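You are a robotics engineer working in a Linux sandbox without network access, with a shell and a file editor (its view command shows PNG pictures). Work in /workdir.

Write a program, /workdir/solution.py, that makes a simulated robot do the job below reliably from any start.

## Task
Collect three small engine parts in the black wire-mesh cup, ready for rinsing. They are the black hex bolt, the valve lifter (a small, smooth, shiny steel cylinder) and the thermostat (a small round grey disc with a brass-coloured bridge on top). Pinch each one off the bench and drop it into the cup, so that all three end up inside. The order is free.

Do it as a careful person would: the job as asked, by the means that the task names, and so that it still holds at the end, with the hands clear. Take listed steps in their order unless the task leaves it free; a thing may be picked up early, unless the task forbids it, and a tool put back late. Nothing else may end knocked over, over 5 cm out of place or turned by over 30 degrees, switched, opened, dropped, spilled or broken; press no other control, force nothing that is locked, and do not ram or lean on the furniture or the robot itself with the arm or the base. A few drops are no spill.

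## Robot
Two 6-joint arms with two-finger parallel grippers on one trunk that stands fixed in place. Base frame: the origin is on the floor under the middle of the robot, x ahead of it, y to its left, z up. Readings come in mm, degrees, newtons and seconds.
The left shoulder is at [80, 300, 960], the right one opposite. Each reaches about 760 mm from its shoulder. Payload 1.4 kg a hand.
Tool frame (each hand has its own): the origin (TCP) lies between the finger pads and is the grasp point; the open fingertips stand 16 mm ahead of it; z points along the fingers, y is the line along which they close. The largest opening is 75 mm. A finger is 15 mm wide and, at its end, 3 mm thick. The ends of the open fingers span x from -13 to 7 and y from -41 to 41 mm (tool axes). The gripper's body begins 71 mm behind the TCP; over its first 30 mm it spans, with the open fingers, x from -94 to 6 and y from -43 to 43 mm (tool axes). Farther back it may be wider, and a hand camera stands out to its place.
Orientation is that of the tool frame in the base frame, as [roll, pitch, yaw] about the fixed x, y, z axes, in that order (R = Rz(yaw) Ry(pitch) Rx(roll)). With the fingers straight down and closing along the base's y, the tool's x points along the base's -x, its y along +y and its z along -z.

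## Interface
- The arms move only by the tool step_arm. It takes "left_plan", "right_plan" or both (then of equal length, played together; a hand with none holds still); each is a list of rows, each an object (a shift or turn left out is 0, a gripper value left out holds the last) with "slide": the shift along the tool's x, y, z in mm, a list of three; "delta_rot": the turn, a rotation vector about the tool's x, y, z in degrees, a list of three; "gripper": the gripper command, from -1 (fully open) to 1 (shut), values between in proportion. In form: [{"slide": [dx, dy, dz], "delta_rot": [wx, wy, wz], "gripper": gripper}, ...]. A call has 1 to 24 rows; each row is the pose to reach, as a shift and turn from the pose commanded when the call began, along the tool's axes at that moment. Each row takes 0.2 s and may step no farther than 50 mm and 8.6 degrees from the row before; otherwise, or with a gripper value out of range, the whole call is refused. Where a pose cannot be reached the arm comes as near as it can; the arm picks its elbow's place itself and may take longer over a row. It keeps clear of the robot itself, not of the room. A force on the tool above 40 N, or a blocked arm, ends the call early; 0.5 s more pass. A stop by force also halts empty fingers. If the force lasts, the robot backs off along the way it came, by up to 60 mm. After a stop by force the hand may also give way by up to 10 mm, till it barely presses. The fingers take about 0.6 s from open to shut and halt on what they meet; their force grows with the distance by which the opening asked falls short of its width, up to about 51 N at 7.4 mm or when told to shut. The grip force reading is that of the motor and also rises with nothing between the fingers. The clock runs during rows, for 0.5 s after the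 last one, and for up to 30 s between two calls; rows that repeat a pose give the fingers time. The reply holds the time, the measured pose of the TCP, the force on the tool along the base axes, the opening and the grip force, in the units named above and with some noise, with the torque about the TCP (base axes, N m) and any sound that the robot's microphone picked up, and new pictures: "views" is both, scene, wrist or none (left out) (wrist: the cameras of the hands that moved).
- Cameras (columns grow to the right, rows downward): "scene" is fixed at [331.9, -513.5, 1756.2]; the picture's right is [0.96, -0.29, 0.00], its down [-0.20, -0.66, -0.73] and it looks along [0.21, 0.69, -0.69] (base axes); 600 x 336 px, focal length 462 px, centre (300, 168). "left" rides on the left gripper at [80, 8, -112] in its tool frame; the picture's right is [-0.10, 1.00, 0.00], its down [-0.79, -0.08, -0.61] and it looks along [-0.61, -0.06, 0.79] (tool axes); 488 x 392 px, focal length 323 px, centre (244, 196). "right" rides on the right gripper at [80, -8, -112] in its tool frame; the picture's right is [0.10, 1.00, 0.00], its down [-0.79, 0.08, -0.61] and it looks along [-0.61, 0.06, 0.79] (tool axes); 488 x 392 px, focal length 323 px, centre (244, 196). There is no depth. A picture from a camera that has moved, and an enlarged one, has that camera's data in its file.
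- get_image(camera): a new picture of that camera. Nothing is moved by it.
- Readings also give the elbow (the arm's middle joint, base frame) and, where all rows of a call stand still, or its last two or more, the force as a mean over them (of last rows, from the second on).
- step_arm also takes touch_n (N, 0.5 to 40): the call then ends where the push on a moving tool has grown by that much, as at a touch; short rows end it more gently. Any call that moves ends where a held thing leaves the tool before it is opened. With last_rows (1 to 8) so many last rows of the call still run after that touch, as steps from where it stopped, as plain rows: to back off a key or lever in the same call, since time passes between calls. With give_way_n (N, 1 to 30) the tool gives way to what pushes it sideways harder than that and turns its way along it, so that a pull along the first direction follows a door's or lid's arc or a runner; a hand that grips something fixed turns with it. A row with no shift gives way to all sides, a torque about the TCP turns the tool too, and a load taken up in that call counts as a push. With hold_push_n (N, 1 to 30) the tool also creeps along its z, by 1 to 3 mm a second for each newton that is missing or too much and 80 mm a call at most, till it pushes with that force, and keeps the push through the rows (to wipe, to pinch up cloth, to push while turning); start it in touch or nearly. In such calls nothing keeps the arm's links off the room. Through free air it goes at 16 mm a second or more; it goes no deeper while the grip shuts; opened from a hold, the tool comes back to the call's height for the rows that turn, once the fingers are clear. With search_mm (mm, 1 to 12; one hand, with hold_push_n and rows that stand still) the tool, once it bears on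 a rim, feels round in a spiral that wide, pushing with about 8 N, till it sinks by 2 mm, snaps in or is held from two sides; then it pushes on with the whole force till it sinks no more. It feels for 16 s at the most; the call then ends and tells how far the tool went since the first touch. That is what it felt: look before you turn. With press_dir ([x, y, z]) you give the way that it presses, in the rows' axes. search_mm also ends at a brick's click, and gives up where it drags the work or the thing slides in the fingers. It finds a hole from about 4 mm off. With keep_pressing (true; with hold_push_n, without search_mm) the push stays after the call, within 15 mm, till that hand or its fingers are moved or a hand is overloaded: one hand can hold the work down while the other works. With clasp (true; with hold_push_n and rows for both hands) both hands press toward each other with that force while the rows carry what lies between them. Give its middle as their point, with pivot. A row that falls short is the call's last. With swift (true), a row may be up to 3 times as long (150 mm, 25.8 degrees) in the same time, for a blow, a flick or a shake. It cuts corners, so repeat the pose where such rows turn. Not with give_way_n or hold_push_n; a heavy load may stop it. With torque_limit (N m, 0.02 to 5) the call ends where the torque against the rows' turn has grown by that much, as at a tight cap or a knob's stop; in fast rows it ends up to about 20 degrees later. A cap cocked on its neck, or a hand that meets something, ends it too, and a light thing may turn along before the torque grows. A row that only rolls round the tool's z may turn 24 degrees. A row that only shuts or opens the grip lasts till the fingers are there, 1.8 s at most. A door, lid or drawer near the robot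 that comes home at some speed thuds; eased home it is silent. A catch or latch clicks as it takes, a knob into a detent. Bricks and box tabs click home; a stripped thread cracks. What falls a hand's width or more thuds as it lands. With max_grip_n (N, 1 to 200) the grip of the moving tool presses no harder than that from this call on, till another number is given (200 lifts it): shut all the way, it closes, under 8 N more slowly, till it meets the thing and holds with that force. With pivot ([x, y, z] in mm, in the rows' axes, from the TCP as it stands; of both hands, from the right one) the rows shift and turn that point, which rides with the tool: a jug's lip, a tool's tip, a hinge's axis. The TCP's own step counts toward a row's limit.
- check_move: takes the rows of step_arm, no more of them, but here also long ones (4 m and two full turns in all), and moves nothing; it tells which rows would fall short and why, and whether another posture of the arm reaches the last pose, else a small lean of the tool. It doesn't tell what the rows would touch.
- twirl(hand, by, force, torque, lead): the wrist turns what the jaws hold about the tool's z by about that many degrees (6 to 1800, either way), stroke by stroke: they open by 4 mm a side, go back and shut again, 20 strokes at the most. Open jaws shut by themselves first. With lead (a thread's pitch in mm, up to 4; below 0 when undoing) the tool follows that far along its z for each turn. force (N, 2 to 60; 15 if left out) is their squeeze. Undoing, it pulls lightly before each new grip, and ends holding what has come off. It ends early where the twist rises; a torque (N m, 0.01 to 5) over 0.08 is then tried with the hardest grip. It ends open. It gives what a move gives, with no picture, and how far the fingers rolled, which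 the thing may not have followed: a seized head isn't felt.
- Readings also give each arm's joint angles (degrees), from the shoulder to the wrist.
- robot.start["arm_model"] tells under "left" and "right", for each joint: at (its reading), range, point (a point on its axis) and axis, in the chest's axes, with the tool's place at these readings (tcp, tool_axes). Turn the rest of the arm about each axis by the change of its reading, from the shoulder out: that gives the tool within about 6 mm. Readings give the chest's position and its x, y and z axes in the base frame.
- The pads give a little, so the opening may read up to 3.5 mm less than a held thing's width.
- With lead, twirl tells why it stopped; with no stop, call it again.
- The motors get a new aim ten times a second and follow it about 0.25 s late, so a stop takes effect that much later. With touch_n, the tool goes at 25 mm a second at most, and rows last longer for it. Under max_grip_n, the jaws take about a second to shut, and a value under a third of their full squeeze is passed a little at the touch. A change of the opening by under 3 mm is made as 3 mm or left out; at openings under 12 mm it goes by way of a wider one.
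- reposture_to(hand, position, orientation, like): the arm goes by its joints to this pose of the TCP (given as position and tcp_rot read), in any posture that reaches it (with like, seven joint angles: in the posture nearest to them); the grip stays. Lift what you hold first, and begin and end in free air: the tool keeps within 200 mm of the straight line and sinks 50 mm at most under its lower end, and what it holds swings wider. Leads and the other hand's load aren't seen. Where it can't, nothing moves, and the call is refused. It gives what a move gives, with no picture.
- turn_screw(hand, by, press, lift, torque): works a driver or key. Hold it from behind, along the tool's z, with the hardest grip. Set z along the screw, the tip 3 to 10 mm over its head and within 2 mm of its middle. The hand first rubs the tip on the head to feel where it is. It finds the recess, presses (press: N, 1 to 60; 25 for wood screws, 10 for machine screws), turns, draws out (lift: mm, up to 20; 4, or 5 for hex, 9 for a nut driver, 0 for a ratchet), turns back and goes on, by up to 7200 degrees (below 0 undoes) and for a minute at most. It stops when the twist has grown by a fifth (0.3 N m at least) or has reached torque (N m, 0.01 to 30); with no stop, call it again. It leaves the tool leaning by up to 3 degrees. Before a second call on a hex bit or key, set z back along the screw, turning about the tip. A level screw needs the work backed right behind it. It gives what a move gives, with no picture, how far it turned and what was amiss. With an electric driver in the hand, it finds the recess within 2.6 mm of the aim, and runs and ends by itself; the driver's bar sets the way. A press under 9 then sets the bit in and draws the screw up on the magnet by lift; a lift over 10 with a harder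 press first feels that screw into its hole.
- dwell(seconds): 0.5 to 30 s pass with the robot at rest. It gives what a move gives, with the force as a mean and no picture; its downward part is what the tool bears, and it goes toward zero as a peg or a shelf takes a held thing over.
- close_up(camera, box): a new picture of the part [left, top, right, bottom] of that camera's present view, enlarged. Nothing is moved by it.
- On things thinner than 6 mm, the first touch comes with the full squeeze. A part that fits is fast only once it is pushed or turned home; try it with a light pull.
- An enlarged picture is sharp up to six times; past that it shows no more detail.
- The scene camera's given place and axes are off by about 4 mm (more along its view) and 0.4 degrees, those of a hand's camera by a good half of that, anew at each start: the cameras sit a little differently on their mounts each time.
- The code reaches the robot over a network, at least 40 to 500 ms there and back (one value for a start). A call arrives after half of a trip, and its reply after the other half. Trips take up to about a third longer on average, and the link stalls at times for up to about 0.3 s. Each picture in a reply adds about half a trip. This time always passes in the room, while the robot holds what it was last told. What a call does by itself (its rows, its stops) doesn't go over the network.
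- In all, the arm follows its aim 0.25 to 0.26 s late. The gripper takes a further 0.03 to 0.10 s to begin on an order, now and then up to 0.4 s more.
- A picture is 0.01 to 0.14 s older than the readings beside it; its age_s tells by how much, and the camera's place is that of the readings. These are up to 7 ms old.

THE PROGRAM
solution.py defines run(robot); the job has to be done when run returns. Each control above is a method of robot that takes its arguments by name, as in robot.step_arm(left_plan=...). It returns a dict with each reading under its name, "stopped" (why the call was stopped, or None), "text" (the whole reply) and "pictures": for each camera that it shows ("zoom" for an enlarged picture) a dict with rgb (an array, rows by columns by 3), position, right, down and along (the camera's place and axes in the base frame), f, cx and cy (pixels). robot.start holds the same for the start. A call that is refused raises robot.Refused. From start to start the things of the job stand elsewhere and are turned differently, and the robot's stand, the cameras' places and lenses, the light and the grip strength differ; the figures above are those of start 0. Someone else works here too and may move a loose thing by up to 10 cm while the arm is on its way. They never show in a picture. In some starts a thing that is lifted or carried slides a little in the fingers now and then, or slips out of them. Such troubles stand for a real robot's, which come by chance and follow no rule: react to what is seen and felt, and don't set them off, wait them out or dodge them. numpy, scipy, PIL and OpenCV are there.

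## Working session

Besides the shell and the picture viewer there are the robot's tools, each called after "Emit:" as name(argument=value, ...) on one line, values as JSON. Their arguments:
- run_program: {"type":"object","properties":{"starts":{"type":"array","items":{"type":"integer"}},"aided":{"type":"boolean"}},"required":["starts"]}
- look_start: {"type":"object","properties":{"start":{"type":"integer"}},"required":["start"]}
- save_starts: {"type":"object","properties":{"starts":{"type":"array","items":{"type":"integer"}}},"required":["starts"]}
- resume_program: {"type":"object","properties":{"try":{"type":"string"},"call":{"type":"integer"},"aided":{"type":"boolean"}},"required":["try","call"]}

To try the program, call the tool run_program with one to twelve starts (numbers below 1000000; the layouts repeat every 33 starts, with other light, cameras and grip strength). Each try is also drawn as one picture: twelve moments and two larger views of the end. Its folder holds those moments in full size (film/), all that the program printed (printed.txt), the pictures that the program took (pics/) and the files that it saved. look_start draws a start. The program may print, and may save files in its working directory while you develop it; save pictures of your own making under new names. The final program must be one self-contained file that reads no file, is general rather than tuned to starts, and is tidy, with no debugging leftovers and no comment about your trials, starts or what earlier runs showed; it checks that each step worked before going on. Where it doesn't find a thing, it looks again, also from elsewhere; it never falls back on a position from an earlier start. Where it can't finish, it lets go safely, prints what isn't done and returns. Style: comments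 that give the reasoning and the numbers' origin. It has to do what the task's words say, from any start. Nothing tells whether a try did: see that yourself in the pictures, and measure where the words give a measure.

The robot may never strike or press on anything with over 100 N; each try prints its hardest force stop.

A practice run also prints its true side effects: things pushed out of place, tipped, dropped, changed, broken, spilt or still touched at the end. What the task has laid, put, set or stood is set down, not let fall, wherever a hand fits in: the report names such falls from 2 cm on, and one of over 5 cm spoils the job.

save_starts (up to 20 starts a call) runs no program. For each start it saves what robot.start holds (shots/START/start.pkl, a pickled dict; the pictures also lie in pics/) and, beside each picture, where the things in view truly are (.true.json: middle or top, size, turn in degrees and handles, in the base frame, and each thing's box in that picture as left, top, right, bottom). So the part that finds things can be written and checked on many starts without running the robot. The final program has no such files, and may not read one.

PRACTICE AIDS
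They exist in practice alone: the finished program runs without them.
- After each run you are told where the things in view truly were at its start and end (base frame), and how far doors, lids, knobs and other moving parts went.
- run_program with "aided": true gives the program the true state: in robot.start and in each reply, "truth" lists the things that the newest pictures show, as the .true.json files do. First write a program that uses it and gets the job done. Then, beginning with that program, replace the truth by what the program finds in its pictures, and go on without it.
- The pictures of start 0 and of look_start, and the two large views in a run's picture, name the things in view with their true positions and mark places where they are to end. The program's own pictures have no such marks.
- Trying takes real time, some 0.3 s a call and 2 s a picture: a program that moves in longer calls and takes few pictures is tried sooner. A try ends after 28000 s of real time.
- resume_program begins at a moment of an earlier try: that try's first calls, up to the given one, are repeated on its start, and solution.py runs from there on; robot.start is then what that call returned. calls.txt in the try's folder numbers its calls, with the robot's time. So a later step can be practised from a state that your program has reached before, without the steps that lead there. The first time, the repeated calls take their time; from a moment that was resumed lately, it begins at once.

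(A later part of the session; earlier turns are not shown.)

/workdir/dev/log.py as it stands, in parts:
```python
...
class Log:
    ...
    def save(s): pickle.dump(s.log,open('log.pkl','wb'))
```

```bash
cd /workdir && cat src/60_job.py
```

```text
# ----------------------------------------------------------------------- job

TURNS = 45  # a survey, three steps to a part and a last look make 11; the rest is for relays and setbacks
SEARCHES = 4  # so many surveys in a row may be in vain
RELAY_COST = 6.0  # handing a part on is about as risky as a pinch that is 50 degrees askew


def needed(plan, purpose):
    """A plan that the step cannot do without."""
    if plan.q is None:
        raise Setback("no clear pose in reach " + purpose)
    return plan


class Job:
    """The state of the work, and its steps. A step that does not work raises a Setback."""

    def __init__(self, robot):
        self.scene, self.arms = Camera(robot, "scene"), [Arm(robot, "left"), Arm(robot, "right")]
        self.world = World([self.scene, *self.arms])
        self.things = self.world.things
        self.dropped = set()  # parts that were let go over the cup
        self.unchecked = []  # those of them that have not yet been sought around it
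        self.last_known = {}  # things that went missing, as they were last known for certain
        self.pinch = NO_PLAN  # how the held part was taken
        self.surveyed, self.in_vain = False, 0

    # Getting about

    def planner(self, arm, held=None):
        return Planner(arm, self.world, held or arm.held)

    def other(self, arm):
        return self.arms[arm is self.arms[0]]

    def holder(self):
        return next((arm for arm in self.arms if arm.held), None)

    def move(self, arm, q):
        if abs(q - arm.posture()).max() > 3:
            arm.drive(self.planner(arm).route(arm.posture(), q), BRISK)

    def lookout(self, arm, swing, lean=29):
        """Drawn in and higher than anything on the bench, the camera sees it from 400 mm outward."""
        return postures(arm.base, arm.base + euler("z", swing) @ [330, 0, 165], tool_axes(swing, lean))[0][0]

    def park(self, arm):
        """Swung outward, an arm is out of the scene camera's way and the other arm's."""
        if arm.posture()[0] * arm.side < 75:
            self.move(arm, self.lookout(arm, arm.posture()[0]))
        self.move(arm, self.lookout(arm, 80 * arm.side))

    def travel(self, arm, q):
        """One arm works at a time. Wide swings are made drawn in, clear of things that are not known."""
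        self.park(self.other(arm))
        if arm.posture()[0] * arm.side > 75:
            self.move(arm, self.lookout(arm, q[0]))
        self.move(arm, q)

    def recover(self, arm):
        """At the start and after a setback: note a lost part, get into free air and regain the command."""
        if arm.held and arm.width < EMPTY:
            self.let_go(arm)
        if not arm.held:
            arm.grip(arm.spread)
        q = arm.posture()
        if not self.world.sightings:  # the hands begin just in front of the bench's edge, and below it
            tcp, axes = arm.pose()
            heights = np.linspace(tcp[2], max(tcp[2], USUAL_BENCH + 100), 3)[1:]
            arm.drive([postures(arm.base, np.r_[tcp[:2], z], axes)[0][0] for z in heights], BRISK)
            arm.drive(self.lookout(arm, q[0]), BRISK)
        elif self.planner(arm).gaps(q, arm.width)[0] < 2 * EASY_GAP:  # nothing overhangs, so up is always free
            arm.drive(raised(q, HOVER), GENTLE)
        if not arm.anchored:
            arm.anchor()

    # Finding things

    def missing(self):
        accounted = [*self.things, *self.dropped, *(arm.held.name for arm in self.arms if arm.held)]
        return [name for name in NEEDED if name not in accounted]

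    def lost(self):
        return [self.last_known[name] for name in self.missing() if name in self.last_known]

    def scan(self, camera, tiles):
        """Look, and search the view for all that is not known, large things first."""
        view, _ = self.world.look(camera, tiles)
        for name in KINDS:
            if name in self.missing() and name in self.last_known:  # a part that slips may bounce and roll
                self.world.seek(camera, view, name, self.last_known[name].place, 300)
            elif name in self.missing():
                self.world.seek(camera, view, name, thorough=self.surveyed or self.in_vain > 0)
            elif not self.surveyed and name not in (*self.things, *NEEDED) and "cup" in self.things:
                # Neighbours matter only along the ways to the cup, which are up to 400 mm long.
                self.world.seek(camera, view, name, self.things["cup"].place, 450)

    def scan_from(self, arm, q):
        if q is not None:
            self.travel(arm, q)
            self.scan(arm, 2)

    def outlooks(self):
        """Arms and postures to look from, ever farther afield, and other ones after a search in vain."""
        for sweep in ((12, -12), (40, -35)):
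            for arm, aside in itertools.product(self.arms, sweep):
                known = self.lost() or [thing for thing in self.world.landmarks() if thing.name in NEEDED]
                middle = np.mean([thing.place for thing in known] or [[600, 0, 0]], 0)  # else straight ahead
                swing = bearing(middle - arm.base) + (aside + 7 * self.in_vain) * arm.side
                yield arm, self.lookout(arm, swing, 29 + 8 * (self.in_vain % 2))
            for thing, arm in itertools.product(self.lost(), self.arms):
                yield arm, self.planner(arm).vantage(thing, 40).q

    def survey(self):
        """Find what is missing: where it was last known, then by the scene camera, then from both hands.

        The first time, each hand looks twice in any case. That tells its errors,
        and shows neighbours that the scene camera does not.
        """
        holder, sought = self.holder(), {thing.name for thing in self.lost()} or set(self.missing())
        for thing in self.lost()[:1]:
            arm = holder or self.inspector(thing)
            self.scan_from(arm, self.planner(arm).vantage(thing, 80).q)
        if not sought <= set(self.things):
            for arm in self.arms:
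                if not arm.held:
                    self.park(arm)
            self.scan(self.scene, 3)
        for count, (arm, q) in enumerate(self.outlooks()):
            if sought <= set(self.things) and (self.surveyed or count >= 4):
                break
            if self.holder():  # the load is spared a trip over the floor
                self.set_down(holder, self.pinch)
            self.scan_from(arm, q)
        self.surveyed = self.surveyed or "cup" in self.things
        if not sought <= set(self.things):
            self.in_vain += 1
            self.last_known.clear()
            self.world.refuted.clear()
            raise Setback("not found: " + ", ".join(self.missing()))

    def confirm(self, arm, name, tiles=1):
        """Measure a thing with the hand's camera; it has to be where it was thought to be. Gives the view."""
        view, seen = self.world.look(arm, tiles)
        if name not in seen:
            thing = self.things.pop(name)
            self.world.refuted.append(thing)
            if self.world.proven(thing):
                self.last_known[name] = thing
            if name not in self.dropped:
                self.world.seek(arm, view, name, thing.place, 130)  # someone may have moved it by 100 mm
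            raise Setback(f"the {name} is not where it was")
        self.dropped.discard(name)
        return view

    def inspector(self, thing):
        """The arm that gets the better look at a thing."""
        return min(self.arms, key=lambda arm: self.planner(arm).vantage(thing).cost)

    def inspect(self, arm, name, tiles=1):
        self.travel(arm, needed(self.planner(arm).vantage(self.things[name]), f"to see the {name}").q)
        return self.confirm(arm, name, tiles)

    def strays(self, camera, view, names):
        """Those of the dropped parts that seem to lie around the cup instead, as far as one may roll."""
        around = self.things["cup"].place
        return [name for name in names if self.world.seek(camera, view, name, around, 250, extra=0.05)]

    # Choosing

    @staticmethod
    def in_hand(part, tcp, axes):
        """A part in the tool frame after the jaws have centred it and turned it into line."""
        held = part.moved(*into(tcp, axes))
        held.place[1] = 0
        held.tilt_to(np.array([0, 1.0, 0]), 90)
        return held

    def choose(self, names):
        """The easiest pinch, as (arm, name, least lean). Among near equals the order of PARTS decides."""
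        options = []
        for name, arm in itertools.product(names, self.arms):
            plan = self.planner(arm).grasp(self.things[name])
            if plan.q is not None:
                held = self.in_hand(self.things[name], *pose_of(arm.base, plan.q))
                drop = self.planner(arm, held).drop(self.things["cup"])
                cost = plan.cost + min(drop.cost / 2, RELAY_COST) + 1.5 * PARTS.index(name)
                options.append((cost, arm, name, drop.q is None))
        if not options:  # something may be mistaken, so all is surveyed anew
            self.things.clear()
            self.surveyed, self.in_vain = False, self.in_vain + 1
            raise Setback("no clear pinch for: " + ", ".join(names))
        _, arm, name, hand_on = min(options, key=lambda option: option[0])

        def with_relay(least_lean):
            """A part is set down at the lean at which it was taken, and far spots need much lean."""
            grasp = self.planner(arm).grasp(self.things[name], least_lean=least_lean)
            if grasp.q is None:
                return np.inf
            held = self.in_hand(self.things[name], *pose_of(arm.base, grasp.q))
            return grasp.cost + self.relay(arm, held, grasp).cost

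        return arm, name, min((30, 38, 44, 50), key=with_relay) if hand_on else 0

    def spots(self, name):
        """Free places that both arms reach, best first.

        Beyond 540 mm a hand has to lean ever more, and at 670 mm its camera comes down to the bench.
        """
        spots = grid(range(300, 700, 10), range(-200, 201, 10), [self.world.level])
        inside = self.world.inland(spots)
        room = distance_to([b for t in self.things.values() if t.name != name for b in t.blocks()], spots)
        reach = np.max([np.linalg.norm((spots - base)[:, :2], axis=1) for base in BASES.values()], 0)
        cost = (np.maximum(reach - 540, 0) / 50) ** 2 + (90 / np.maximum(room, 1)) ** 2 + 20 / (np.abs(inside) + 10)
        return [spots[k, :2] for k in np.argsort(cost) if inside[k] > 0 and room[k] > 40 and reach[k] < 670]

    def relay(self, arm, held, pinch):
        """The best way to set a part down where the other arm can pinch it."""
        taker, planner, best, tried = self.other(arm), self.planner(arm, held), NO_PLAN, []
        for spot in self.spots(held.name):
            if len(tried) == 8 or any(np.linalg.norm(spot - other) < 30 for other in tried):
                continue
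            tried.append(spot)
            # A lying part has to point toward the arm that takes it.
            facing = arm if held.rest.tilt % 180 == 0 else taker
            plan = planner.set_down(spot, pose_of(arm.base, pinch.q)[1], bearing(spot - facing.base[:2]))
            if plan.cost < best.cost:
                laid = held.moved(*pose_of(arm.base, plan.q)[::-1])
                cost = plan.cost + self.planner(taker).grasp(laid).cost + 0.2 * len(tried)
                if cost < best.cost:
                    best = plan._replace(cost=cost)
        return best

    # Handling

    def pick(self, arm, name, least_lean):
        """Close in on a part, measuring it on the way, pinch it and lift it."""
        def planned(like=None):
            return needed(self.planner(arm).grasp(self.things[name], like, least_lean), f"to pinch the {name}")

        def before(distance):
            return backed_off(arm.base, plan.q, distance)[0][0]

        plan = planned()
        arm.grip(plan.opening)
        self.travel(arm, before(STANDOFFS[0]))
        for standoff in STANDOFFS:
            arm.settle(before(standoff), 6)
            self.confirm(arm, name)
            plan = planned(plan)
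            arm.settle(before(standoff), 6)
        if arm.settle(plan.q, 2.5) > 8:  # half a finger's width
            raise Setback(f"the fingers did not get to the {name}")
        sink = dip(pose_of(arm.base, plan.q)[1], plan.opening - KINDS[name].width)
        if sink > 1:
            arm.drive(raised(plan.q, -sink / DEGREE), GENTLE)
        arm.grip(0)
        part = self.things.pop(name)
        # A rod that jams askew holds the jaws up to a finger's width farther apart.
        if not EMPTY < arm.width < part.kind.width + 18:
            self.last_known[name] = part
            self.world.refuted.append(part)
            raise Setback(f"the pinch missed the {name}")
        arm.held, self.pinch, self.in_vain = self.in_hand(part, *arm.pose()), plan, 0
        arm.drive(raised(plan.q, 3), GENTLE)

    def enter(self, arm, insist):
        """Dip the load into the cup. Gives the plan, or None if it insists on seeing the rim and does not.

        Play in the shoulder can leave the hand a centimetre aside, so it looks
        again with the load just over the rim, and once more when it is in.
        """
        self.inspect(arm, "cup")
        plan = needed(self.planner(arm).drop(self.things["cup"]), "over the cup")
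        self.travel(arm, raised(plan.q, HOVER))
        load = arm.held.moved(*pose_of(arm.base, plan.q)[::-1])
        depth = self.things["cup"].points()[:, 2].max() + 5 - load.points()[:, 2].min()
        for lift in (max(depth, 0) / DEGREE, 0):
            arm.settle(raised(plan.q, lift), 6)
            if "cup" not in self.world.look(arm)[1] and insist:
                arm.drive(raised(plan.q, HOVER), GENTLE)
                return None
            better, insist = self.planner(arm).drop(self.things["cup"], plan), False
            plan = plan if better.q is None else better
            if arm.settle(raised(plan.q, lift), 3) > 10:
                raise Setback("the hand did not get over the cup")
        return plan

    def drop(self, arm):
        """Let the load fall into the cup, with its middle more than a lifter's radius inside the rim."""
        # The rim is hard to make out edge on. If it does not show, a second look from afar has to do.
        plan = self.enter(arm, insist=True) or self.enter(arm, insist=False)
        load = arm.held.moved(*arm.pose()[::-1])
        if np.hypot(*(load.place - self.things["cup"].place)[:2]) > CUP_MOUTH - 12:
            raise Setback(f"the {load.name} is not over the cup")
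        arm.held = None
        self.dropped.add(load.name)
        self.unchecked.append(load.name)
        self.world.unpin("cup")
        arm.grip(plan.opening)
        arm.drive(raised(arm.posture(), HOVER), GENTLE)

    def let_go(self, arm):
        """The load is to be sought on the bench under the hand."""
        part, arm.held = arm.held.moved(*arm.pose()[::-1]), None
        part.place[2] = self.world.level + part.rest.height
        self.last_known[part.name] = part

    def set_down(self, arm, plan):
        """Rest the load on the bench, let go, and see where it lies."""
        name, ready = arm.held.name, backed_off(arm.base, plan.q, STANDOFFS[0])[0][0]
        self.travel(arm, raised(plan.q, HOVER))
        arm.settle(raised(plan.q, 1), 5)
        # Aimed 5 mm into the bench, the soft arm rests the part on it with 1 or 2 N.
        arm.drive(raised(plan.q, -0.5), GENTLE / 3)
        self.let_go(arm)
        arm.grip(plan.opening)
        arm.drive(ready, GENTLE)
        self.world.seek(arm, self.world.look(arm)[0], name, self.last_known[name].place, 60)

    def advance(self):
        """Do the one step that the present state calls for. True when the job is done."""
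        holder, waiting = self.holder(), [name for name in PARTS if name in self.things]
        unproven = [t for t in self.things.values() if t.name in NEEDED and not self.world.proven(t)]
        if "cup" not in self.things or self.lost() or (self.missing() and not (holder or waiting)):
            self.survey()
        elif holder and self.planner(holder).drop(self.things["cup"]).q is not None:
            self.drop(holder)
        elif holder:
            plan = self.relay(holder, holder.held, self.pinch)
            self.set_down(holder, self.pinch if plan.q is None else plan)
        elif self.unchecked:
            arm = self.inspector(self.things["cup"])
            self.strays(arm, self.inspect(arm, "cup"), self.unchecked)
            self.unchecked.clear()
        elif unproven:
            self.inspect(self.inspector(unproven[0]), unproven[0].name, 2)
        elif waiting:
            self.pick(*self.choose(waiting))
        else:
            for arm in self.arms:
                self.park(arm)
            return not self.strays(self.scene, self.world.look(self.scene, 3)[0], PARTS)
        return False

    def wind_up(self, arm):
        """Put back what the arm holds, and draw it clear."""
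        self.recover(arm)
        if arm.held:
            self.set_down(arm, self.pinch)
        self.park(arm)


def run(robot):
    job, upset = Job(robot), True
    for _ in range(TURNS):
        try:
            for arm in job.arms if upset else []:
                job.recover(arm)
            upset = False
            if job.advance():
                print("Done: the three parts were dropped into the cup, and none lies around it.")
                return
        except (Setback, robot.Refused) as trouble:
            print("Setback:", trouble)
            upset = True
        if job.in_vain == SEARCHES:
            break
    for arm in job.arms:
        try:
            job.wind_up(arm)
        except (Setback, robot.Refused) as trouble:
            print(f"The {arm.name} arm is not clear:", trouble)
    print("Not known to be in the cup:", ", ".join(name for name in PARTS if name not in job.dropped) or "none")
```

View /workdir/runs/021_start60004/film.png

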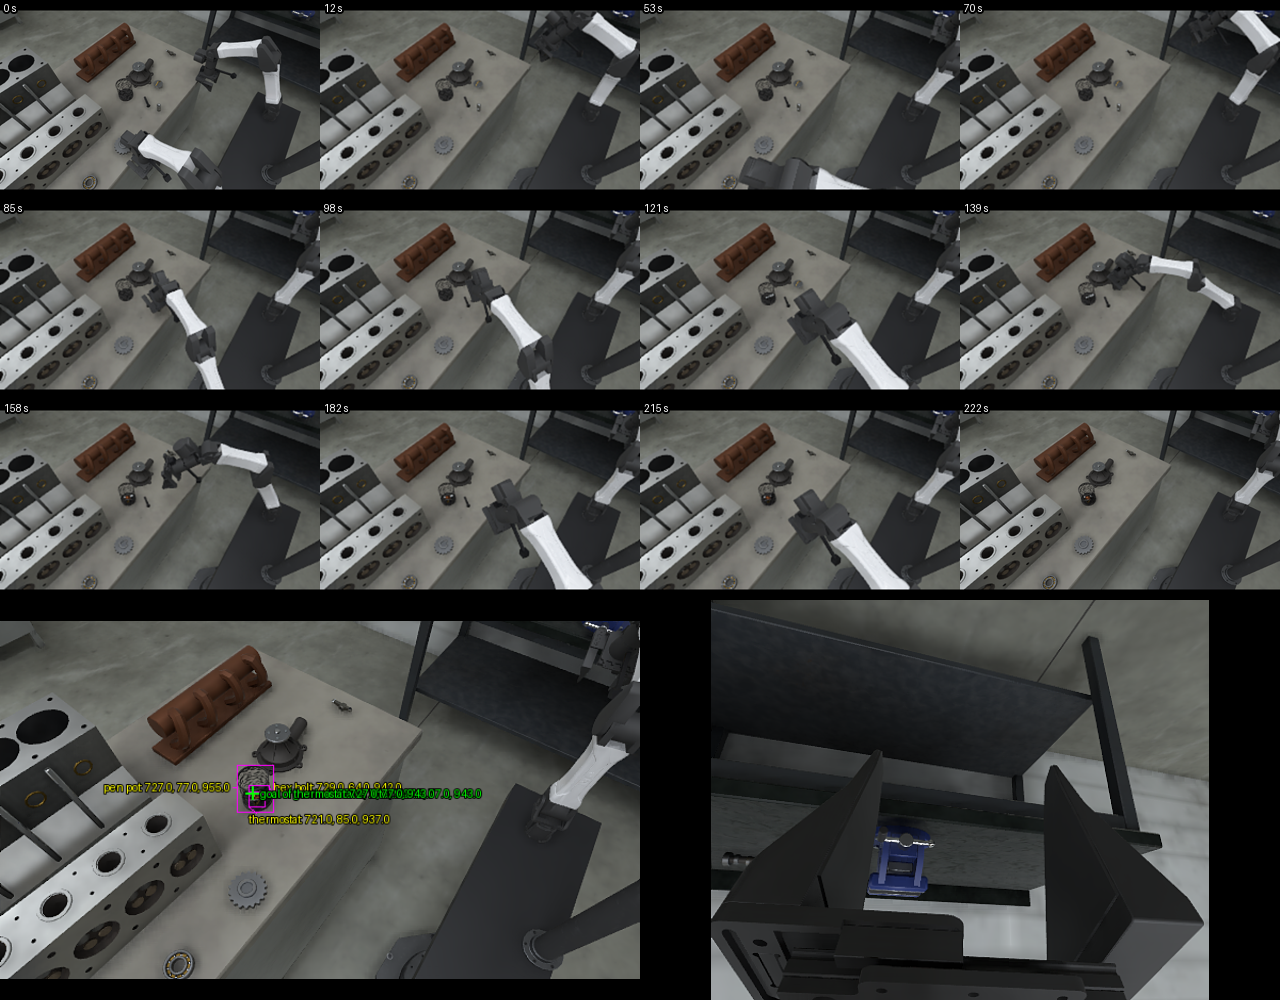

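```bash
cd /workdir && ls runs/021_start60004/pics | grep -v json | tr '\n' ' '; cat src/50_planner.py
```

```text
000_left.png 000_right.png 000_scene.png 011_scene.png 012_zoom.png 013_zoom.png 014_zoom.png 015_zoom.png 016_zoom.png 017_zoom.png 018_zoom.png 019_zoom.png 020_zoom.png 023_left.png 024_zoom.png 025_zoom.png 026_zoom.png 027_zoom.png 029_left.png 030_zoom.png 031_zoom.png 032_zoom.png 033_zoom.png 039_right.png 040_zoom.png 041_zoom.png 042_zoom.png 043_zoom.png 045_right.png 046_zoom.png 047_zoom.png 048_zoom.png 049_zoom.png 056_left.png 058_left.png 064_left.png 068_left.png 072_left.png 075_left.png 078_left.png 084_left.png 086_left.png 093_right.png 096_right.png 102_right.png 106_right.png 107_right.png 113_right.png 121_left.png 123_left.png 132_left.png 136_left.png 138_left.png 142_left.png 146_scene.png 147_zoom.png 148_zoom.png 149_zoom.png 150_zoom.png 151_zoom.png 152_zoom.png 153_zoom.png 154_zoom.png 155_zoom.png # ------------------------------------------------------------------ planning
# Each choice is the cheapest of a grid of candidates. A cost is a sum of
# squares, each term divided by the amount at which it begins to matter.

Plan = namedtuple("Plan", "cost q opening")
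NO_PLAN = Plan(np.inf, None, None)
# The camera sees past the fingers from these distances before a grasp.
STANDOFFS = (75, 35)
# The arm finds its place to about 4 mm, and to 15 mm while it moves.
LEAST_GAP, EASY_GAP = 4.0, 25.0
HOVER = 4.5  # degrees of shoulder over a place of release: enough to lift a dipped part out of the cup
CUP_MOUTH = 38.0  # inner radius


class Planner:
    """Chooses one arm's postures and paths among the known things."""

    def __init__(self, arm, world, held):
        self.arm, self.base, self.world, self.level, self.held = arm, arm.base, world, world.level, held
        self.blocks = {name: t.blocks() for name, t in world.things.items() if not (held and held.name == name)}
        self.load = held.points() if held else np.zeros((0, 3))

    def gaps(self, q, opening, ignore=None, on_bench=False, in_cup=False):
        """Each posture's least gap to anything.

        With on_bench, fingertips and load may touch the bench. With in_cup the cup
        is only a wall, and it is for the caller to keep the load off that.
        """
        hand = hand_balls(self.base, opening)
        balls = np.vstack([hand, np.c_[self.load, np.ones(len(self.load))]])
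        centres, radii = arm_balls(self.base, q, hand if in_cup else balls)
        over = centres[..., 2] - self.level
        if on_bench:
            over[:, np.flatnonzero((balls[:, 2] > -10) | (balls[:, 3] == 1))] = np.inf
        distances = [distance_to(blocks, centres, hollow=in_cup and name == "cup")
                     for name, blocks in self.blocks.items() if name != ignore]
        return (np.min([over, *distances], 0) - radii).min(1)

    def overhang(self, tcp):
        """A load that slips is to land on the bench, so each 30 mm beyond its known part costs one."""
        return np.maximum(-self.world.inland(tcp), 0) / 30 if self.held else np.zeros(len(tcp))

    def cheapest(self, tcp, axes, cost, opening, approach, like=None, **room):
        """The best of these poses that is in reach and clear, together with its approach."""
        q, able = postures(self.base, tcp, axes)
        cost = np.where(able, cost, np.inf) + (np.maximum(36 - q[:, 2], 0) / 8) ** 2  # a straight elbow follows poorly
        if like is not None:  # once under way, hold on to the orientation
            cost += (rotvec(pose_of(self.base, like.q)[1].T @ axes) ** 2).sum(1) / 4 ** 2
        best = NO_PLAN
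        for batch in np.array_split(np.argsort(cost), len(cost) // 200 + 1):
            if cost[batch[0]] >= best.cost:
                break
            gap = np.min([np.where(reached, self.gaps(stage, opening, **room), 0)
                          for stage, reached in [(q[batch], True), *approach(q[batch])]], 0)
            total = cost[batch] + np.where(gap < LEAST_GAP, np.inf, (16 / np.maximum(gap, 1)) ** 2)
            if total.min() < best.cost:
                best = Plan(total.min(), q[batch][total.argmin()], opening)
        return best

    def from_behind(self, q):
        return [backed_off(self.base, q, distance) for distance in STANDOFFS]

    @staticmethod
    def from_above(q):
        return [(raised(q, HOVER / 2), True), (raised(q, HOVER), True)]

    def grasp(self, part, like=None, least_lean=0):
        """A pinch across the part's axis; one that is somewhat askew turns the part into line.

        Far out the hand cannot turn much about the upright, but rolling it serves in part.
        The pose is that for open jaws; a rolled hand has to sink as they shut.
        """
        # A standing rod is taken above its middle, so that it hangs. Taking a part
        # higher still, or nearer the fingertips, makes room for the hand.
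        ups = [8, 16] if part.rest.height > part.kind.width else [0]
        lean, yaw, roll, up, short = grid(range(0, 70, 3), range(-84, 85, 4), range(-36, 37, 12), ups, [0, 6]).T
        axes = tool_axes(bearing(part.place - self.base) + yaw, lean, roll)
        skew = np.arcsin(np.minimum(abs(axes[:, :, 1] @ part.axes[:, 2]), 1))
        # The fingers' lowest corner, at 6 and 16 mm in the tool's x and z, is aimed
        # at most 3 mm into the bench: the soft arm then touches it with about 1 N.
        corner = part.rest.height + up + axes[:, 2] @ [6, 0, 16] - dip(axes, part.kind.width)
        tcp = part.place + up[:, None] * UP - axes[:, :, 2] * np.maximum((corner + 3) / axes[:, 2, 2], short)[:, None]
        cost = ((np.degrees(skew) / 20) ** 2 + (yaw / 60) ** 2 + ((lean - 25) / 35) ** 2 + abs(roll) / 12
                + ((up - ups[0]) / 10) ** 2 + (short / 5) ** 2 + np.where(lean < least_lean, np.inf, 0))
        plans = []
        for opening in [like.opening] if like else {min(WIDEST, part.kind.width + more) for more in (24, 36, 64)}:
            # What is left on either side when a finger is 18 mm wide at the part's height.
            play = (opening * np.cos(skew) - 18 * np.sin(skew) - part.kind.width) / 2
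            tight = np.where(play < 3, np.inf, (10 / np.maximum(play, 1)) ** 2) + opening / 150
            lifted = tcp + dip(axes, opening - part.kind.width)[:, None] * UP
            plans.append(self.cheapest(lifted, axes, cost + tight, opening, self.from_behind, like,
                                       ignore=part.name, on_bench=True))
        return min(plans, key=lambda plan: plan.cost)

    def drop(self, cup, like=None):
        """The load well within the cup's mouth, or short of the middle if that is too far.

        A falling part knocks the light cup about, so it is dipped in where the hand allows.
        """
        lean, yaw, over, short = grid(range(21, 97, 3), range(-40, 41, 8), [-25, -16, -8, 0, 12, 30, 55, 80],
                                      [0, 5, 10, 18]).T
        toward = cup.place - self.base
        axes = tool_axes(bearing(toward) + yaw, lean)
        load = self.load @ axes.transpose(0, 2, 1)
        aim = cup.place[:2] - short[:, None] * unit(toward[:2]) - (axes @ self.held.place)[:, :2]
        tcp = np.c_[aim, cup.place[2] + cup.rest.height + over - load[..., 2].min(1)]
        play = CUP_MOUTH - np.linalg.norm((tcp[:, None] + load - cup.place)[..., :2], axis=2).max(1)
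        cost = ((over + 25) / 12 + (yaw / 30) ** 2 + ((lean - 50) / 35) ** 2 + (short / 10) ** 2
                + (np.minimum(play - 20, 0) / 7) ** 2 + np.where((play < 8) & (over < 12), np.inf, 0))
        return self.cheapest(tcp, axes, cost, min(WIDEST, self.held.kind.width + 24), self.from_above, like,
                             in_cup=True)

    def set_down(self, spot, taken, heading):
        """The load on the bench, with the tool's axes as when it was taken but turned near to a heading."""
        yaw = np.arange(-80.0, 81, 4)
        axes = euler("z", (heading + 90 - bearing(taken[:, 1]) + yaw)[:, None]) @ taken
        lowest = (self.load @ taken[2]).min()
        tcp = np.c_[spot - (axes @ self.held.place)[:, :2], np.full(len(yaw), self.level - lowest)]
        return self.cheapest(tcp, axes, (yaw / 30) ** 2, min(WIDEST, self.held.kind.width + 36), self.from_behind,
                             on_bench=True)

    def vantage(self, thing, margin=0):
        """A pose near a thing from which the camera sees it past fingers and load; after a miss, a steeper one."""
        misses = sum(other.name == thing.name for other in self.world.refuted)
        reach, height, lean, aside = grid(range(320, 620, 30), [130, 170, 210, 250], range(14, 57, 6),
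                                          range(-20, 21, 4)).T
        heading = bearing(thing.place - self.base) + aside
        tcp = self.base + euler("z", heading[:, None])[:, :, 0] * reach[:, None]
        tcp[:, 2] = self.level + height + 50 * (misses % 3)
        axes = tool_axes(heading, lean)
        # Half again its size is to be in view, in case it stands a little off, and `margin` mm of bench around that.
        spokes = thing.points()[::4] - thing.place
        points = thing.place + 1.5 * spokes + margin * unit(spokes * [1, 1, 0])
        unseen = 1 - self.arm.own_view().sees((points - tcp[:, None]) @ axes).mean(1)
        cost = ((unseen / 0.15) ** 2 + (np.linalg.norm(tcp - thing.place, axis=1) / 200) ** 2
                + (np.linalg.norm(tcp - self.arm.pose()[0], axis=1) / 500) ** 2)
        cost += self.overhang(tcp) ** 2
        return self.cheapest(tcp, axes, cost, self.arm.width, lambda q: [(raised(q, -3), True)])

    def route(self, start, goal):
        """A short path of postures that keeps well clear, but for leaving and nearing its ends."""
        ends = self.gaps([start, goal], self.arm.width)

        def shortfall(path):
            q = np.vstack([np.linspace(a, b, 3 + int(abs(b - a).max() / 1.5)) for a, b in zip(path, path[1:])])
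            tcp = frames(self.base, q)[0]
            eased = [gap - 1 + 0.2 * np.linalg.norm(tcp - end, axis=1) for gap, end in zip(ends, tcp[[0, -1]])]
            gaps = self.gaps(q, self.arm.width)
            if gaps.min() < min(ends.min() - 2, 10):
                return np.inf
            return max(0, (np.minimum(np.min(eased, 0), EASY_GAP) - gaps).max()) + self.overhang(tcp).max()

        def length(path):
            return np.linalg.norm(np.diff(path, axis=0) * [1, 1, 0.7, 0.4, 0.3, 0.15], axis=1).sum()

        # Detours lead up and back toward the shoulder, where there is most room.
        random, paths = np.random.default_rng(0), [np.array([start, goal])]
        for size in np.geomspace(0.1, 3, 400):
            shares = np.sort(random.uniform(-0.2, 1.2, random.integers(1, 3))).clip(0, 1)[:, None]
            aside = size * (random.normal([0, -15, 8, 0, 0, 0], [3, 8, 12, 10, 4, 4]))
            vias = np.clip(start + shares * (goal - start) + aside, LOWEST, HIGHEST)
            paths.append(np.vstack([start, vias, goal]))
        best, least = None, np.inf
        for path in sorted(paths, key=length):
            if length(path) >= least:
                break
            cost = length(path) + 6 * shortfall(path)
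            if cost < least:
                best, least = path[1:], cost
        if best is None:
            raise Setback(f"the {self.arm.name} arm has no clear way")
        return best
```

```bash
cd /workdir && python3 -c "
from PIL import Image
ims=[Image.open('runs/021_start60004/pics/%s_left.png'%n) for n in ['064','068','072','075','078','084']]
W,H=ims[0].size
o=Image.new('RGB',(W*3,H*2))
for i,m in enumerate(ims): o.paste(m,((i%3)*W,(i//3)*H))
o.save('/tmp/m1.png')
"; cat src/45_arm.py
```

```text
# ---------------------------------------------------------- cameras and arms


class Camera:
    """A camera whose frame follows from some readings; the truth is `error` more than they say."""

    doubt = np.array([5, 5, 5, 0.4, 0.4, 0.4])  # as given for the scene camera, in mm and degrees

    def __init__(self, robot, name):
        self.robot, self.name = robot, name
        self.read = np.r_[robot.start["pictures"][name]["position"], 0, 0, 0]
        self.error = np.zeros(len(self.doubt))

    def frames(self, readings):
        return readings[:, :3], turn(readings[:, 3:])

    def pose(self):
        origins, axes = self.frames((self.read + self.error)[None])
        return origins[0], axes[0]

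    def covers(self):
        """Convex things that ride in front of the camera, as points in its frame."""
        return []

    def corrected(self, picture):
        view, (origins, axes) = View(picture), self.frames(self.read[None])
        view.move(*into(origins[0], axes[0]))
        for points in self.covers():
            view.cover(points)
        view.move(*self.pose()[::-1])
        return view

    def zoom(self, box):
        return self.robot.close_up(camera=self.name, box=[int(v) for v in box])["pictures"]["zoom"]

    def view(self, tiles=1):
        """The whole field, put together from tiles x tiles enlarged pictures if more detail is wanted."""
        whole = self.robot.get_image(camera=self.name)["pictures"][self.name]
        if tiles == 1:
            return self.corrected(whole)
        height, width = np.array(whole["rgb"].shape[:2]) // tiles
        pictures, pieces = [], []
        for top, left in grid(np.arange(tiles) * height, np.arange(tiles) * width).astype(int):
            pictures.append(self.zoom([left, top, left + width, top + height]))
            # Each tile is exposed by itself; steps at the seams would pass for edges.
            wanted = whole["rgb"][top:top + height, left:left + width].mean((0, 1))
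            pieces.append(pictures[-1]["rgb"] * np.float32((wanted + 1) / (pictures[-1]["rgb"].mean((0, 1)) + 1)))
        rows = [np.hstack(pieces[k:k + tiles]) for k in range(0, len(pieces), tiles)]
        return self.corrected({**pictures[0], "rgb": np.vstack(rows)})


FRICTION = np.array([0.2, 0.7, 0.3, 0.26, 0.28, 0.28])  # degrees by which each joint stays behind its command
BRISK, GENTLE = 40, 14  # mm a row
WIDEST, EMPTY = 75.0, 1.5  # mm; jaws that read less than EMPTY hold nothing


class Arm(Camera):
    """An arm, with its camera. Its readings are six joints and its base; postures given to it are true ones."""

    # Most of the given 2 to 6 degrees arise in the wrist, and the hand is most out in reach.
    doubt = np.array([0.5, 0.6, 0.5, 1.8, 1.8, 1.8, 8, 3, 3])

    def __init__(self, robot, hand):
        super().__init__(robot, hand)
        self.side = np.sign(BASES[hand][1])
        self.signs = np.array([-self.side, 1, 1, 1, self.side, -self.side])
        self.held = None  # the part in the fingers, in the tool frame
        self.spread = WIDEST  # how far the fingers were last opened
        self.sag = np.zeros(6)  # what weight adds to the friction; learnt on the way
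        self.note(robot.start)
        self.mount = into(*self.pose())
        self.lose_command()

    def frames(self, readings):
        return frames(readings[:, 6:], readings[:, :6])[:2]

    @property
    def base(self):
        return self.read[6:] + self.error[6:]

    def posture(self):
        return self.read[:6] + self.error[:6]

    def covers(self):
        finger = np.array([[x, self.width / 2 + y, z] for z, back, thick in ((18, -7, 5), (-58, -94, 34))
                           for x in (8, back) for y in (-2, thick)])
        hand = [finger, finger * [1, -1, 1], grid([-94, 8], [-72, 72], [-58, -80])]
        return hand + ([self.held.points()] if self.held else [])

    def own_view(self):
        """What the camera can see, in the tool frame."""
        view = View(self.robot.start["pictures"][self.name])
        view.move(*self.mount)
        for points in self.covers():
            view.cover(points)
        return view

    def note(self, reply):
        # Of the seven angles read, the third is no real joint and the sixth is 90 when straight.
        joints = np.delete(reply[self.name + "_joint angles"], 2) - [0, 0, 0, 0, 90, 0]
        self.read = np.r_[joints * self.signs, BASES[self.name]]
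        self.width = reply[self.name + "_grip_width"]

    def lose_command(self):
        """Rows count from the commanded pose, which no reading tells; it is near the measured one."""
        self.command, self.way, self.anchored = self.read[:6], np.zeros(6), False

    def anchor(self):
        """Command the present pose outright, so that it is known exactly."""
        tcp, axes = pose_of(BASES[self.name], self.command)
        joints = np.insert(self.command * self.signs + [0, 0, 0, 0, 90, 0], 2, 0)
        self.note(self.robot.reposture_to(
            hand=self.name, position=tcp.tolist(), like=joints.tolist(),
            orientation=Rotation.from_matrix(axes).as_euler("xyz", degrees=True).tolist()))
        self.anchored = True

    def step(self, rows):
        """Play rows, and check that the arm has followed and still has its load."""
        reply = self.robot.step_arm(**{self.name + "_plan": rows})
        self.note(reply)
        # Friction and sag leave the hand up to 30 mm from its command; more means that it is held back.
        held_back = np.linalg.norm(np.diff(frames(self.base, [self.command, self.read[:6]])[0], axis=0)) > 45
        if reply["stopped"] or held_back:
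            self.lose_command()
            raise Setback(reply["stopped"] or f"the {self.name} arm is held back")
        if any("out of reach" in key for key in reply):  # the robot then alters its command
            self.anchor()
        if self.held and self.width < EMPTY:
            raise Setback(f"the {self.held.name} has left the fingers")

    def grip(self, opening):
        """Set the jaws' opening; at 0 they squeeze with full force, which steel parts bear."""
        self.spread = opening or self.spread
        if opening == 0 or abs(opening - self.width) > 3:
            self.step([{"gripper": float(1 - 2 * opening / WIDEST)}] * 2)
        if self.width < opening - 6:  # twice the least change that the gripper makes
            raise Setback(f"the {self.name} fingers did not open")

    def drive(self, path, pace):
        """Move through postures in straight joint lines, leading each joint by its friction and sag."""
        here, commands = self.read[:6], [self.command]
        for goal in np.atleast_2d(path) - self.error[:6]:
            self.way = np.clip(self.way + (goal - here) / 0.4, -1, 1)  # friction builds up over 0.4 degrees
            aim = np.clip(goal + self.way * FRICTION + self.sag, LOWEST - 2, HIGHEST + 2)
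            commands += self.stages(commands[-1], aim, pace)
            here = goal
        for part in np.array_split(commands[1:], (len(commands) + 22) // 24):
            rotation, shift = into(*pose_of(self.base, self.command))
            self.command = part[-1]
            self.step([{"slide": (rotation @ tcp + shift).tolist(), "delta_rot": rotvec(rotation @ axes).tolist()}
                       for tcp, axes in zip(*frames(self.base, part)[:2])])
        # Where a joint sticks is partly chance, so only a part of what is left over is taken for sag.
        self.sag = np.clip(self.sag + 0.4 * (here - self.read[:6]), -1.5, 1.5)

    def stages(self, start, goal, pace):
        """Commands after start up to goal, easing in and out, within the pace and a row's 8.6 degrees."""
        for count in itertools.count(2):
            share = np.linspace(0, 1, count + 1)[:, None]
            q = start + (goal - start) * (share - 0.06 * np.sin(2 * np.pi * share))
            tcp, axes = frames(self.base, q)[:2]
            if (np.linalg.norm(np.diff(tcp, axis=0), axis=1).max() < pace
                    and np.linalg.norm(rotvec(axes[:-1].transpose(0, 2, 1) @ axes[1:]), axis=1).max() < 8.2):
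                return list(q[1:])

    def settle(self, q, within):
        """Move gently until the TCP is within so many mm of a posture's; gives what is left.

        Height counts less: the shoulder sticks and slips by some 4 mm, and a pinch forgives that.
        """
        for tries in itertools.count():
            miss = np.linalg.norm((self.pose()[0] - pose_of(self.base, q)[0]) * [1, 1, 0.4])
            if tries == 4 or (miss < within and abs(q - self.posture()).max() < 2):
                return miss
            self.drive(q, GENTLE)
```

View /tmp/m1.png

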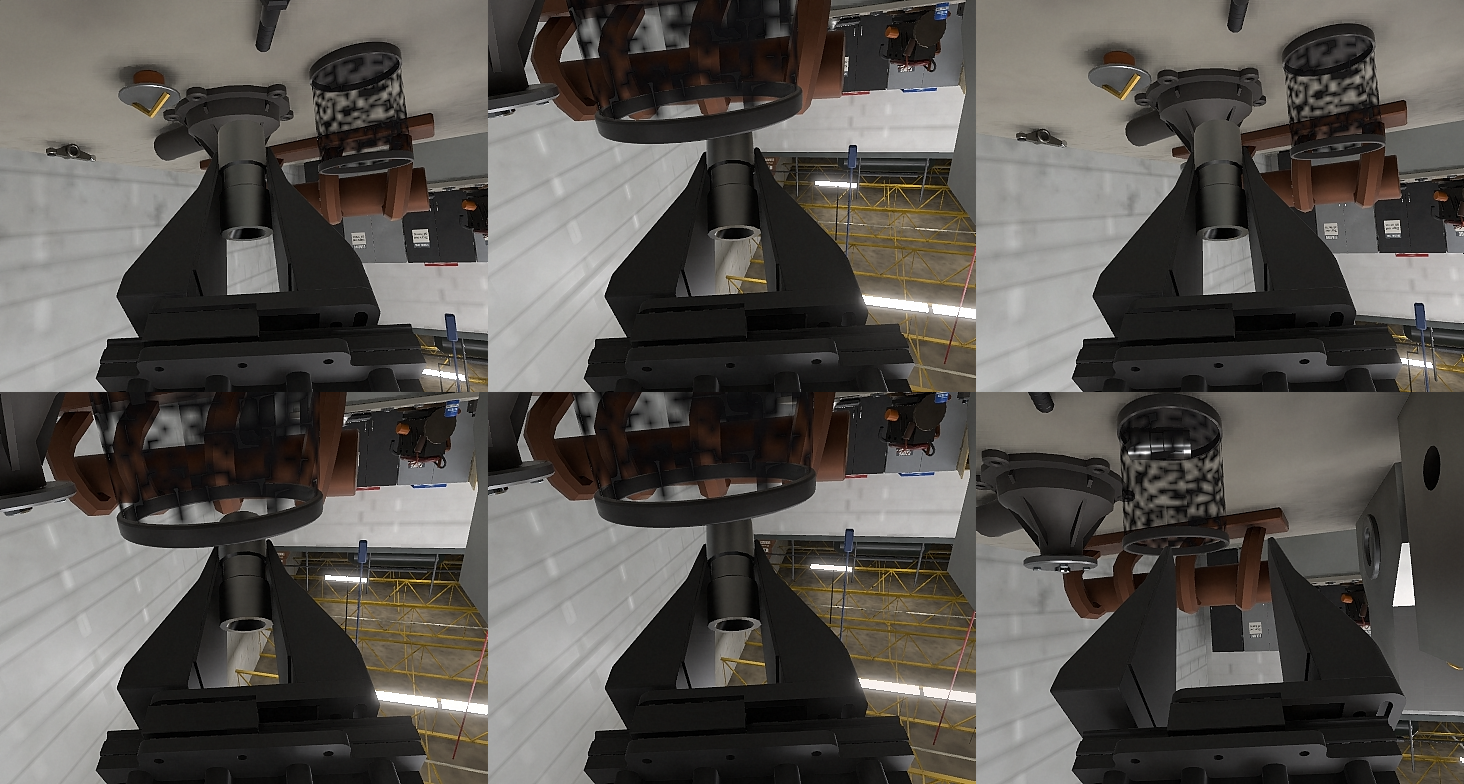

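```bash
cd /workdir && cat dev/ev.py; cat dev/hook.py; ls runs | tr '\n' ' '; python3 dev/ev.py runs/019_start330 | head -40
```

```text
import pickle,sys,numpy as np
np.set_printoptions(precision=0,suppress=True)
for d in sys.argv[1:]:
    L=pickle.load(open(d+'/log.pkl','rb'));P={};print(d)
    for i,(n,k,r) in enumerate(L):
        for h in('left','right'):
            if h+'_plan' in k and 'gripper' in k[h+'_plan'][0]:print('  #%d grip %s %.1f'%(i,h[0],r[h+'_grip_width']),np.array(r[h+'_position']),r.get('heard',''))
        if r.get('stopped'):print('  #%d STOP'%i,r['stopped'])
        for o in r.get('truth',[]):
            p=np.array(o['centre'])
            if o['name'] in P and np.linalg.norm(p-P[o['name']][1])>2 and (o['name']=='pen pot' or p[2]<965):print('    #%d..%d'%(P[o['name']][0],i),o['name'],P[o['name']][1],'->',p)
            P[o['name']]=i,p


# ---- development hooks
import pickle, time, traceback
np.set_printoptions(precision=1, suppress=True, linewidth=200)
_run = run
def lean_of(axes): return np.degrees(np.arccos(np.clip(-axes[2, 2], -1, 1)))
def run(robot):
    rb = Log(robot); out = open('trace.txt', 'w'); cnt = [0]
    def tr(*a): print('%5.1f #%d' % (rb.last['t'], len(rb.log) - 1), *a, file=out, flush=True)
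    def wrap(cls, name, before=None, after=None):
        f = getattr(cls, name)
        def g(self, *a, **k):
            if before: before(self, *a, **k)
            try: r = f(self, *a, **k)
            except Setback as e: tr('SETBACK in', name, e); raise
            if after: after(self, r, *a, **k)
            return r
        setattr(cls, name, g)
    global support
    sup = support; S = []
    def support(view, thing, share):
        s = sup(view, thing, share); S.append((thing, s, share)); return s
    def draw(w, view, cam):
        k = 1 if view.rgb.shape[1] > 700 else 2
        im = cv2.resize(np.clip(view.rgb, 0, 255).astype(np.uint8)[..., ::-1], None, fx=k, fy=k)
        for t in w.things.values():
            for u in (view.project(t.outline(view.eye)[0]).clip(-9999, 9999) + .5) * k: cv2.circle(im, (int(u[0]), int(u[1])), 1, (0, 255, 0), -1)
        cv2.imwrite('v%02d_%s.jpg' % (cnt[0], cam.name), im)
    def looked(w, r, cam, *a, **k):
        tr('look', cnt[0], cam.name, ' '.join('%s %.2f' % (t.name[:4], s) for t, s, sh in S if sh < .5), 'seen', [n[:4] for n in r[1]], 'lvl %.1f' % w.level, 'err', cam.error); S.clear(); draw(w, r[0], cam)
    def prelook(w, *a, **k): cnt[0] += 1; S.clear()
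    def sought(w, r, cam, view, name, *a, **k):
        L = [(t, t.score, 0) for t in distinct([x[0] for x in S if x[2] > .5])[:3]]; S[:] = [x for x in S if x[2] < .5]
        tr('  seek', name, 'FOUND' if r else 'no', r.place if r else '', r.rest.tilt if r else '', ' '.join('%.2f@%d,%d/%d' % (s, *t.place[:2], t.rest.tilt) for t, s, _ in L), 'cpu %.0f' % time.process_time())
        if r: draw(w, view, cam)
    wrap(World, 'look', prelook, looked); wrap(World, 'seek', None, sought)
    wrap(Job, 'confirm', None, lambda j, r, *a, **k: tr('  confirmed', a[1], j.things[a[1]].place))
    wrap(Job, 'pick', lambda j, arm, n, *a: tr('PICK', arm.name, n, *a))
    for n in ('drop', 'set_down', 'survey', 'recover', 'inspect'): wrap(Job, n, lambda j, *a, n=n, **k: tr(n.upper()))
    def drove(arm, r, path, pace):
        q = np.atleast_2d(path)[-1]; p, R = pose_of(arm.base, q)
        tr('    drive', arm.name[0], len(np.atleast_2d(path)), 'to', p.round(), 'L%.0f' % lean_of(R), 'off', arm.pose()[0] - p, 'dq', arm.posture() - q, 'w', arm.width)
    wrap(Arm, 'drive', None, drove)
    wrap(Arm, 'grip', None, lambda arm, r, o: tr('  grip', o, '->', arm.width, arm.pose()[0], rb.last.get('heard', '')))
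    try: _run(rb)
    except Exception: tr(traceback.format_exc()); print(traceback.format_exc()[-700:])
    finally:
        import resource; tr('end cpu %.0f' % time.process_time(), 'MB', resource.getrusage(0).ru_maxrss // 1024); rb.save()
003_start0 004_start0 005_start0 006_start1 006_start14 006_start17 006_start18 006_start20 006_start27 006_start31 006_start4 007_start0 007_start12 007_start9 008_start0 008_start1 008_start4 009_start11 009_start12 009_start17 009_start18 009_start2 009_start9 010_start10 010_start14 010_start15 010_start19 010_start23 010_start27 010_start3 010_start30 010_start31 010_start32 010_start5 010_start7 011_start30 011_start38 011_start40 011_start43 011_start47 011_start64 012_start100 012_start103 012_start105 012_start107 012_start112 012_start115 013_start118 013_start119 013_start120 013_start121 013_start123 013_start124 014_start125 014_start127 014_start128 014_start201 014_start202 014_start203 015_start123456 015_start31337 015_start4711 015_start555001 015_start777778 015_start999001 016_start301 016_start302 016_start304 016_start306 016_start309 016_start311 017_start312 017_start313 017_start314 017_start315 017_start317 018_start301 018_start313 018_start318 018_start320 018_start322 019_start323 019_start324 019_start326 019_start327 019_start329 019_start330 020_start331 020_start332 020_start334 020_start336 021_start60000 021_start60001 021_start60002 021_start60003 021_start60004 021_start60005 runs/019_start330
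  #53 grip l 51.8 [528. -36. 911.] 
    #53..54 thermostat [527. -40. 904.] -> [528. -40. 927.]
  #55 grip l 65.7 [527. -34. 930.] 
    #54..55 thermostat [528. -40. 927.] -> [542. -56. 911.]
  #56 grip l 0.0 [529. -36. 934.] 
    #55..56 thermostat [542. -56. 911.] -> [550. -56. 910.]
  #58 grip l 74.9 [ 552.  132. 1017.] 
  #76 grip l 51.2 [560. -55. 912.] 
    #75..76 thermostat [550. -56. 910.] -> [553. -52. 910.]
    #76..77 thermostat [553. -52. 910.] -> [551. -52. 929.]
  #85 grip l 74.9 [ 792.  212. 1002.] 
    #84..85 pen pot [787. 211. 942.] -> [767. 209. 942.]
    #84..85 thermostat [ 783.  213. 1002.] -> [780. 207. 915.]
    #85..86 thermostat [780. 207. 915.] -> [778. 203. 915.]
  #95 grip l 20.1 [638. 163. 913.] 
    #95..96 gummed valve lifter [636. 163. 917.] -> [635. 163. 948.]
  #97 grip l 34.0 [639. 162. 950.] 
    #96..97 gummed valve lifter [635. 163. 948.] -> [676. 147. 904.]
  #98 grip l 0.0 [639. 162. 950.] 
  #100 grip l 74.6 [ 617.  145. 1022.] 
  #120 grip l 10.6 [529. 129. 909.] 
    #120..121 hex bolt [532. 123. 903.] -> [529. 124. 916.]
  #122 grip l 24.8 [529. 130. 924.] 
    #121..122 hex bolt [529. 124. 916.] -> [528. 123. 903.]
  #123 grip l 0.0 [529. 129. 924.] 
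  #125 grip l 74.9 [ 589.  155. 1017.] 
  #137 grip l 10.9 [524. 128. 908.] 
    #137..138 hex bolt [527. 122. 903.] -> [528. 122. 916.]
  #146 grip l 35.6 [ 771.  209. 1001.] 
    #145..146 hex bolt [ 766.  208. 1019.] -> [767. 199. 927.]
    #145..146 thermostat [778. 203. 915.] -> [786. 205. 915.]
  #150 grip l 56.8 [ 595.  193. 1015.] 
  #160 grip l 20.1 [681. 145. 905.] 
    #160..161 gummed valve lifter [677. 146. 904.] -> [673. 148. 904.]
  #177 grip l 45.2 [ 769.  209. 1002.] 
    #176..177 hex bolt [767. 199. 927.] -> [754. 230. 931.]
    #176..177 pen pot [768. 209. 942.] -> [765. 208. 942.]
    #176..177 gummed valve lifter [ 765.  209. 1004.] -> [757. 194. 919.]
    #176..177 thermostat [786. 205. 915.] -> [784. 204. 914.]
```

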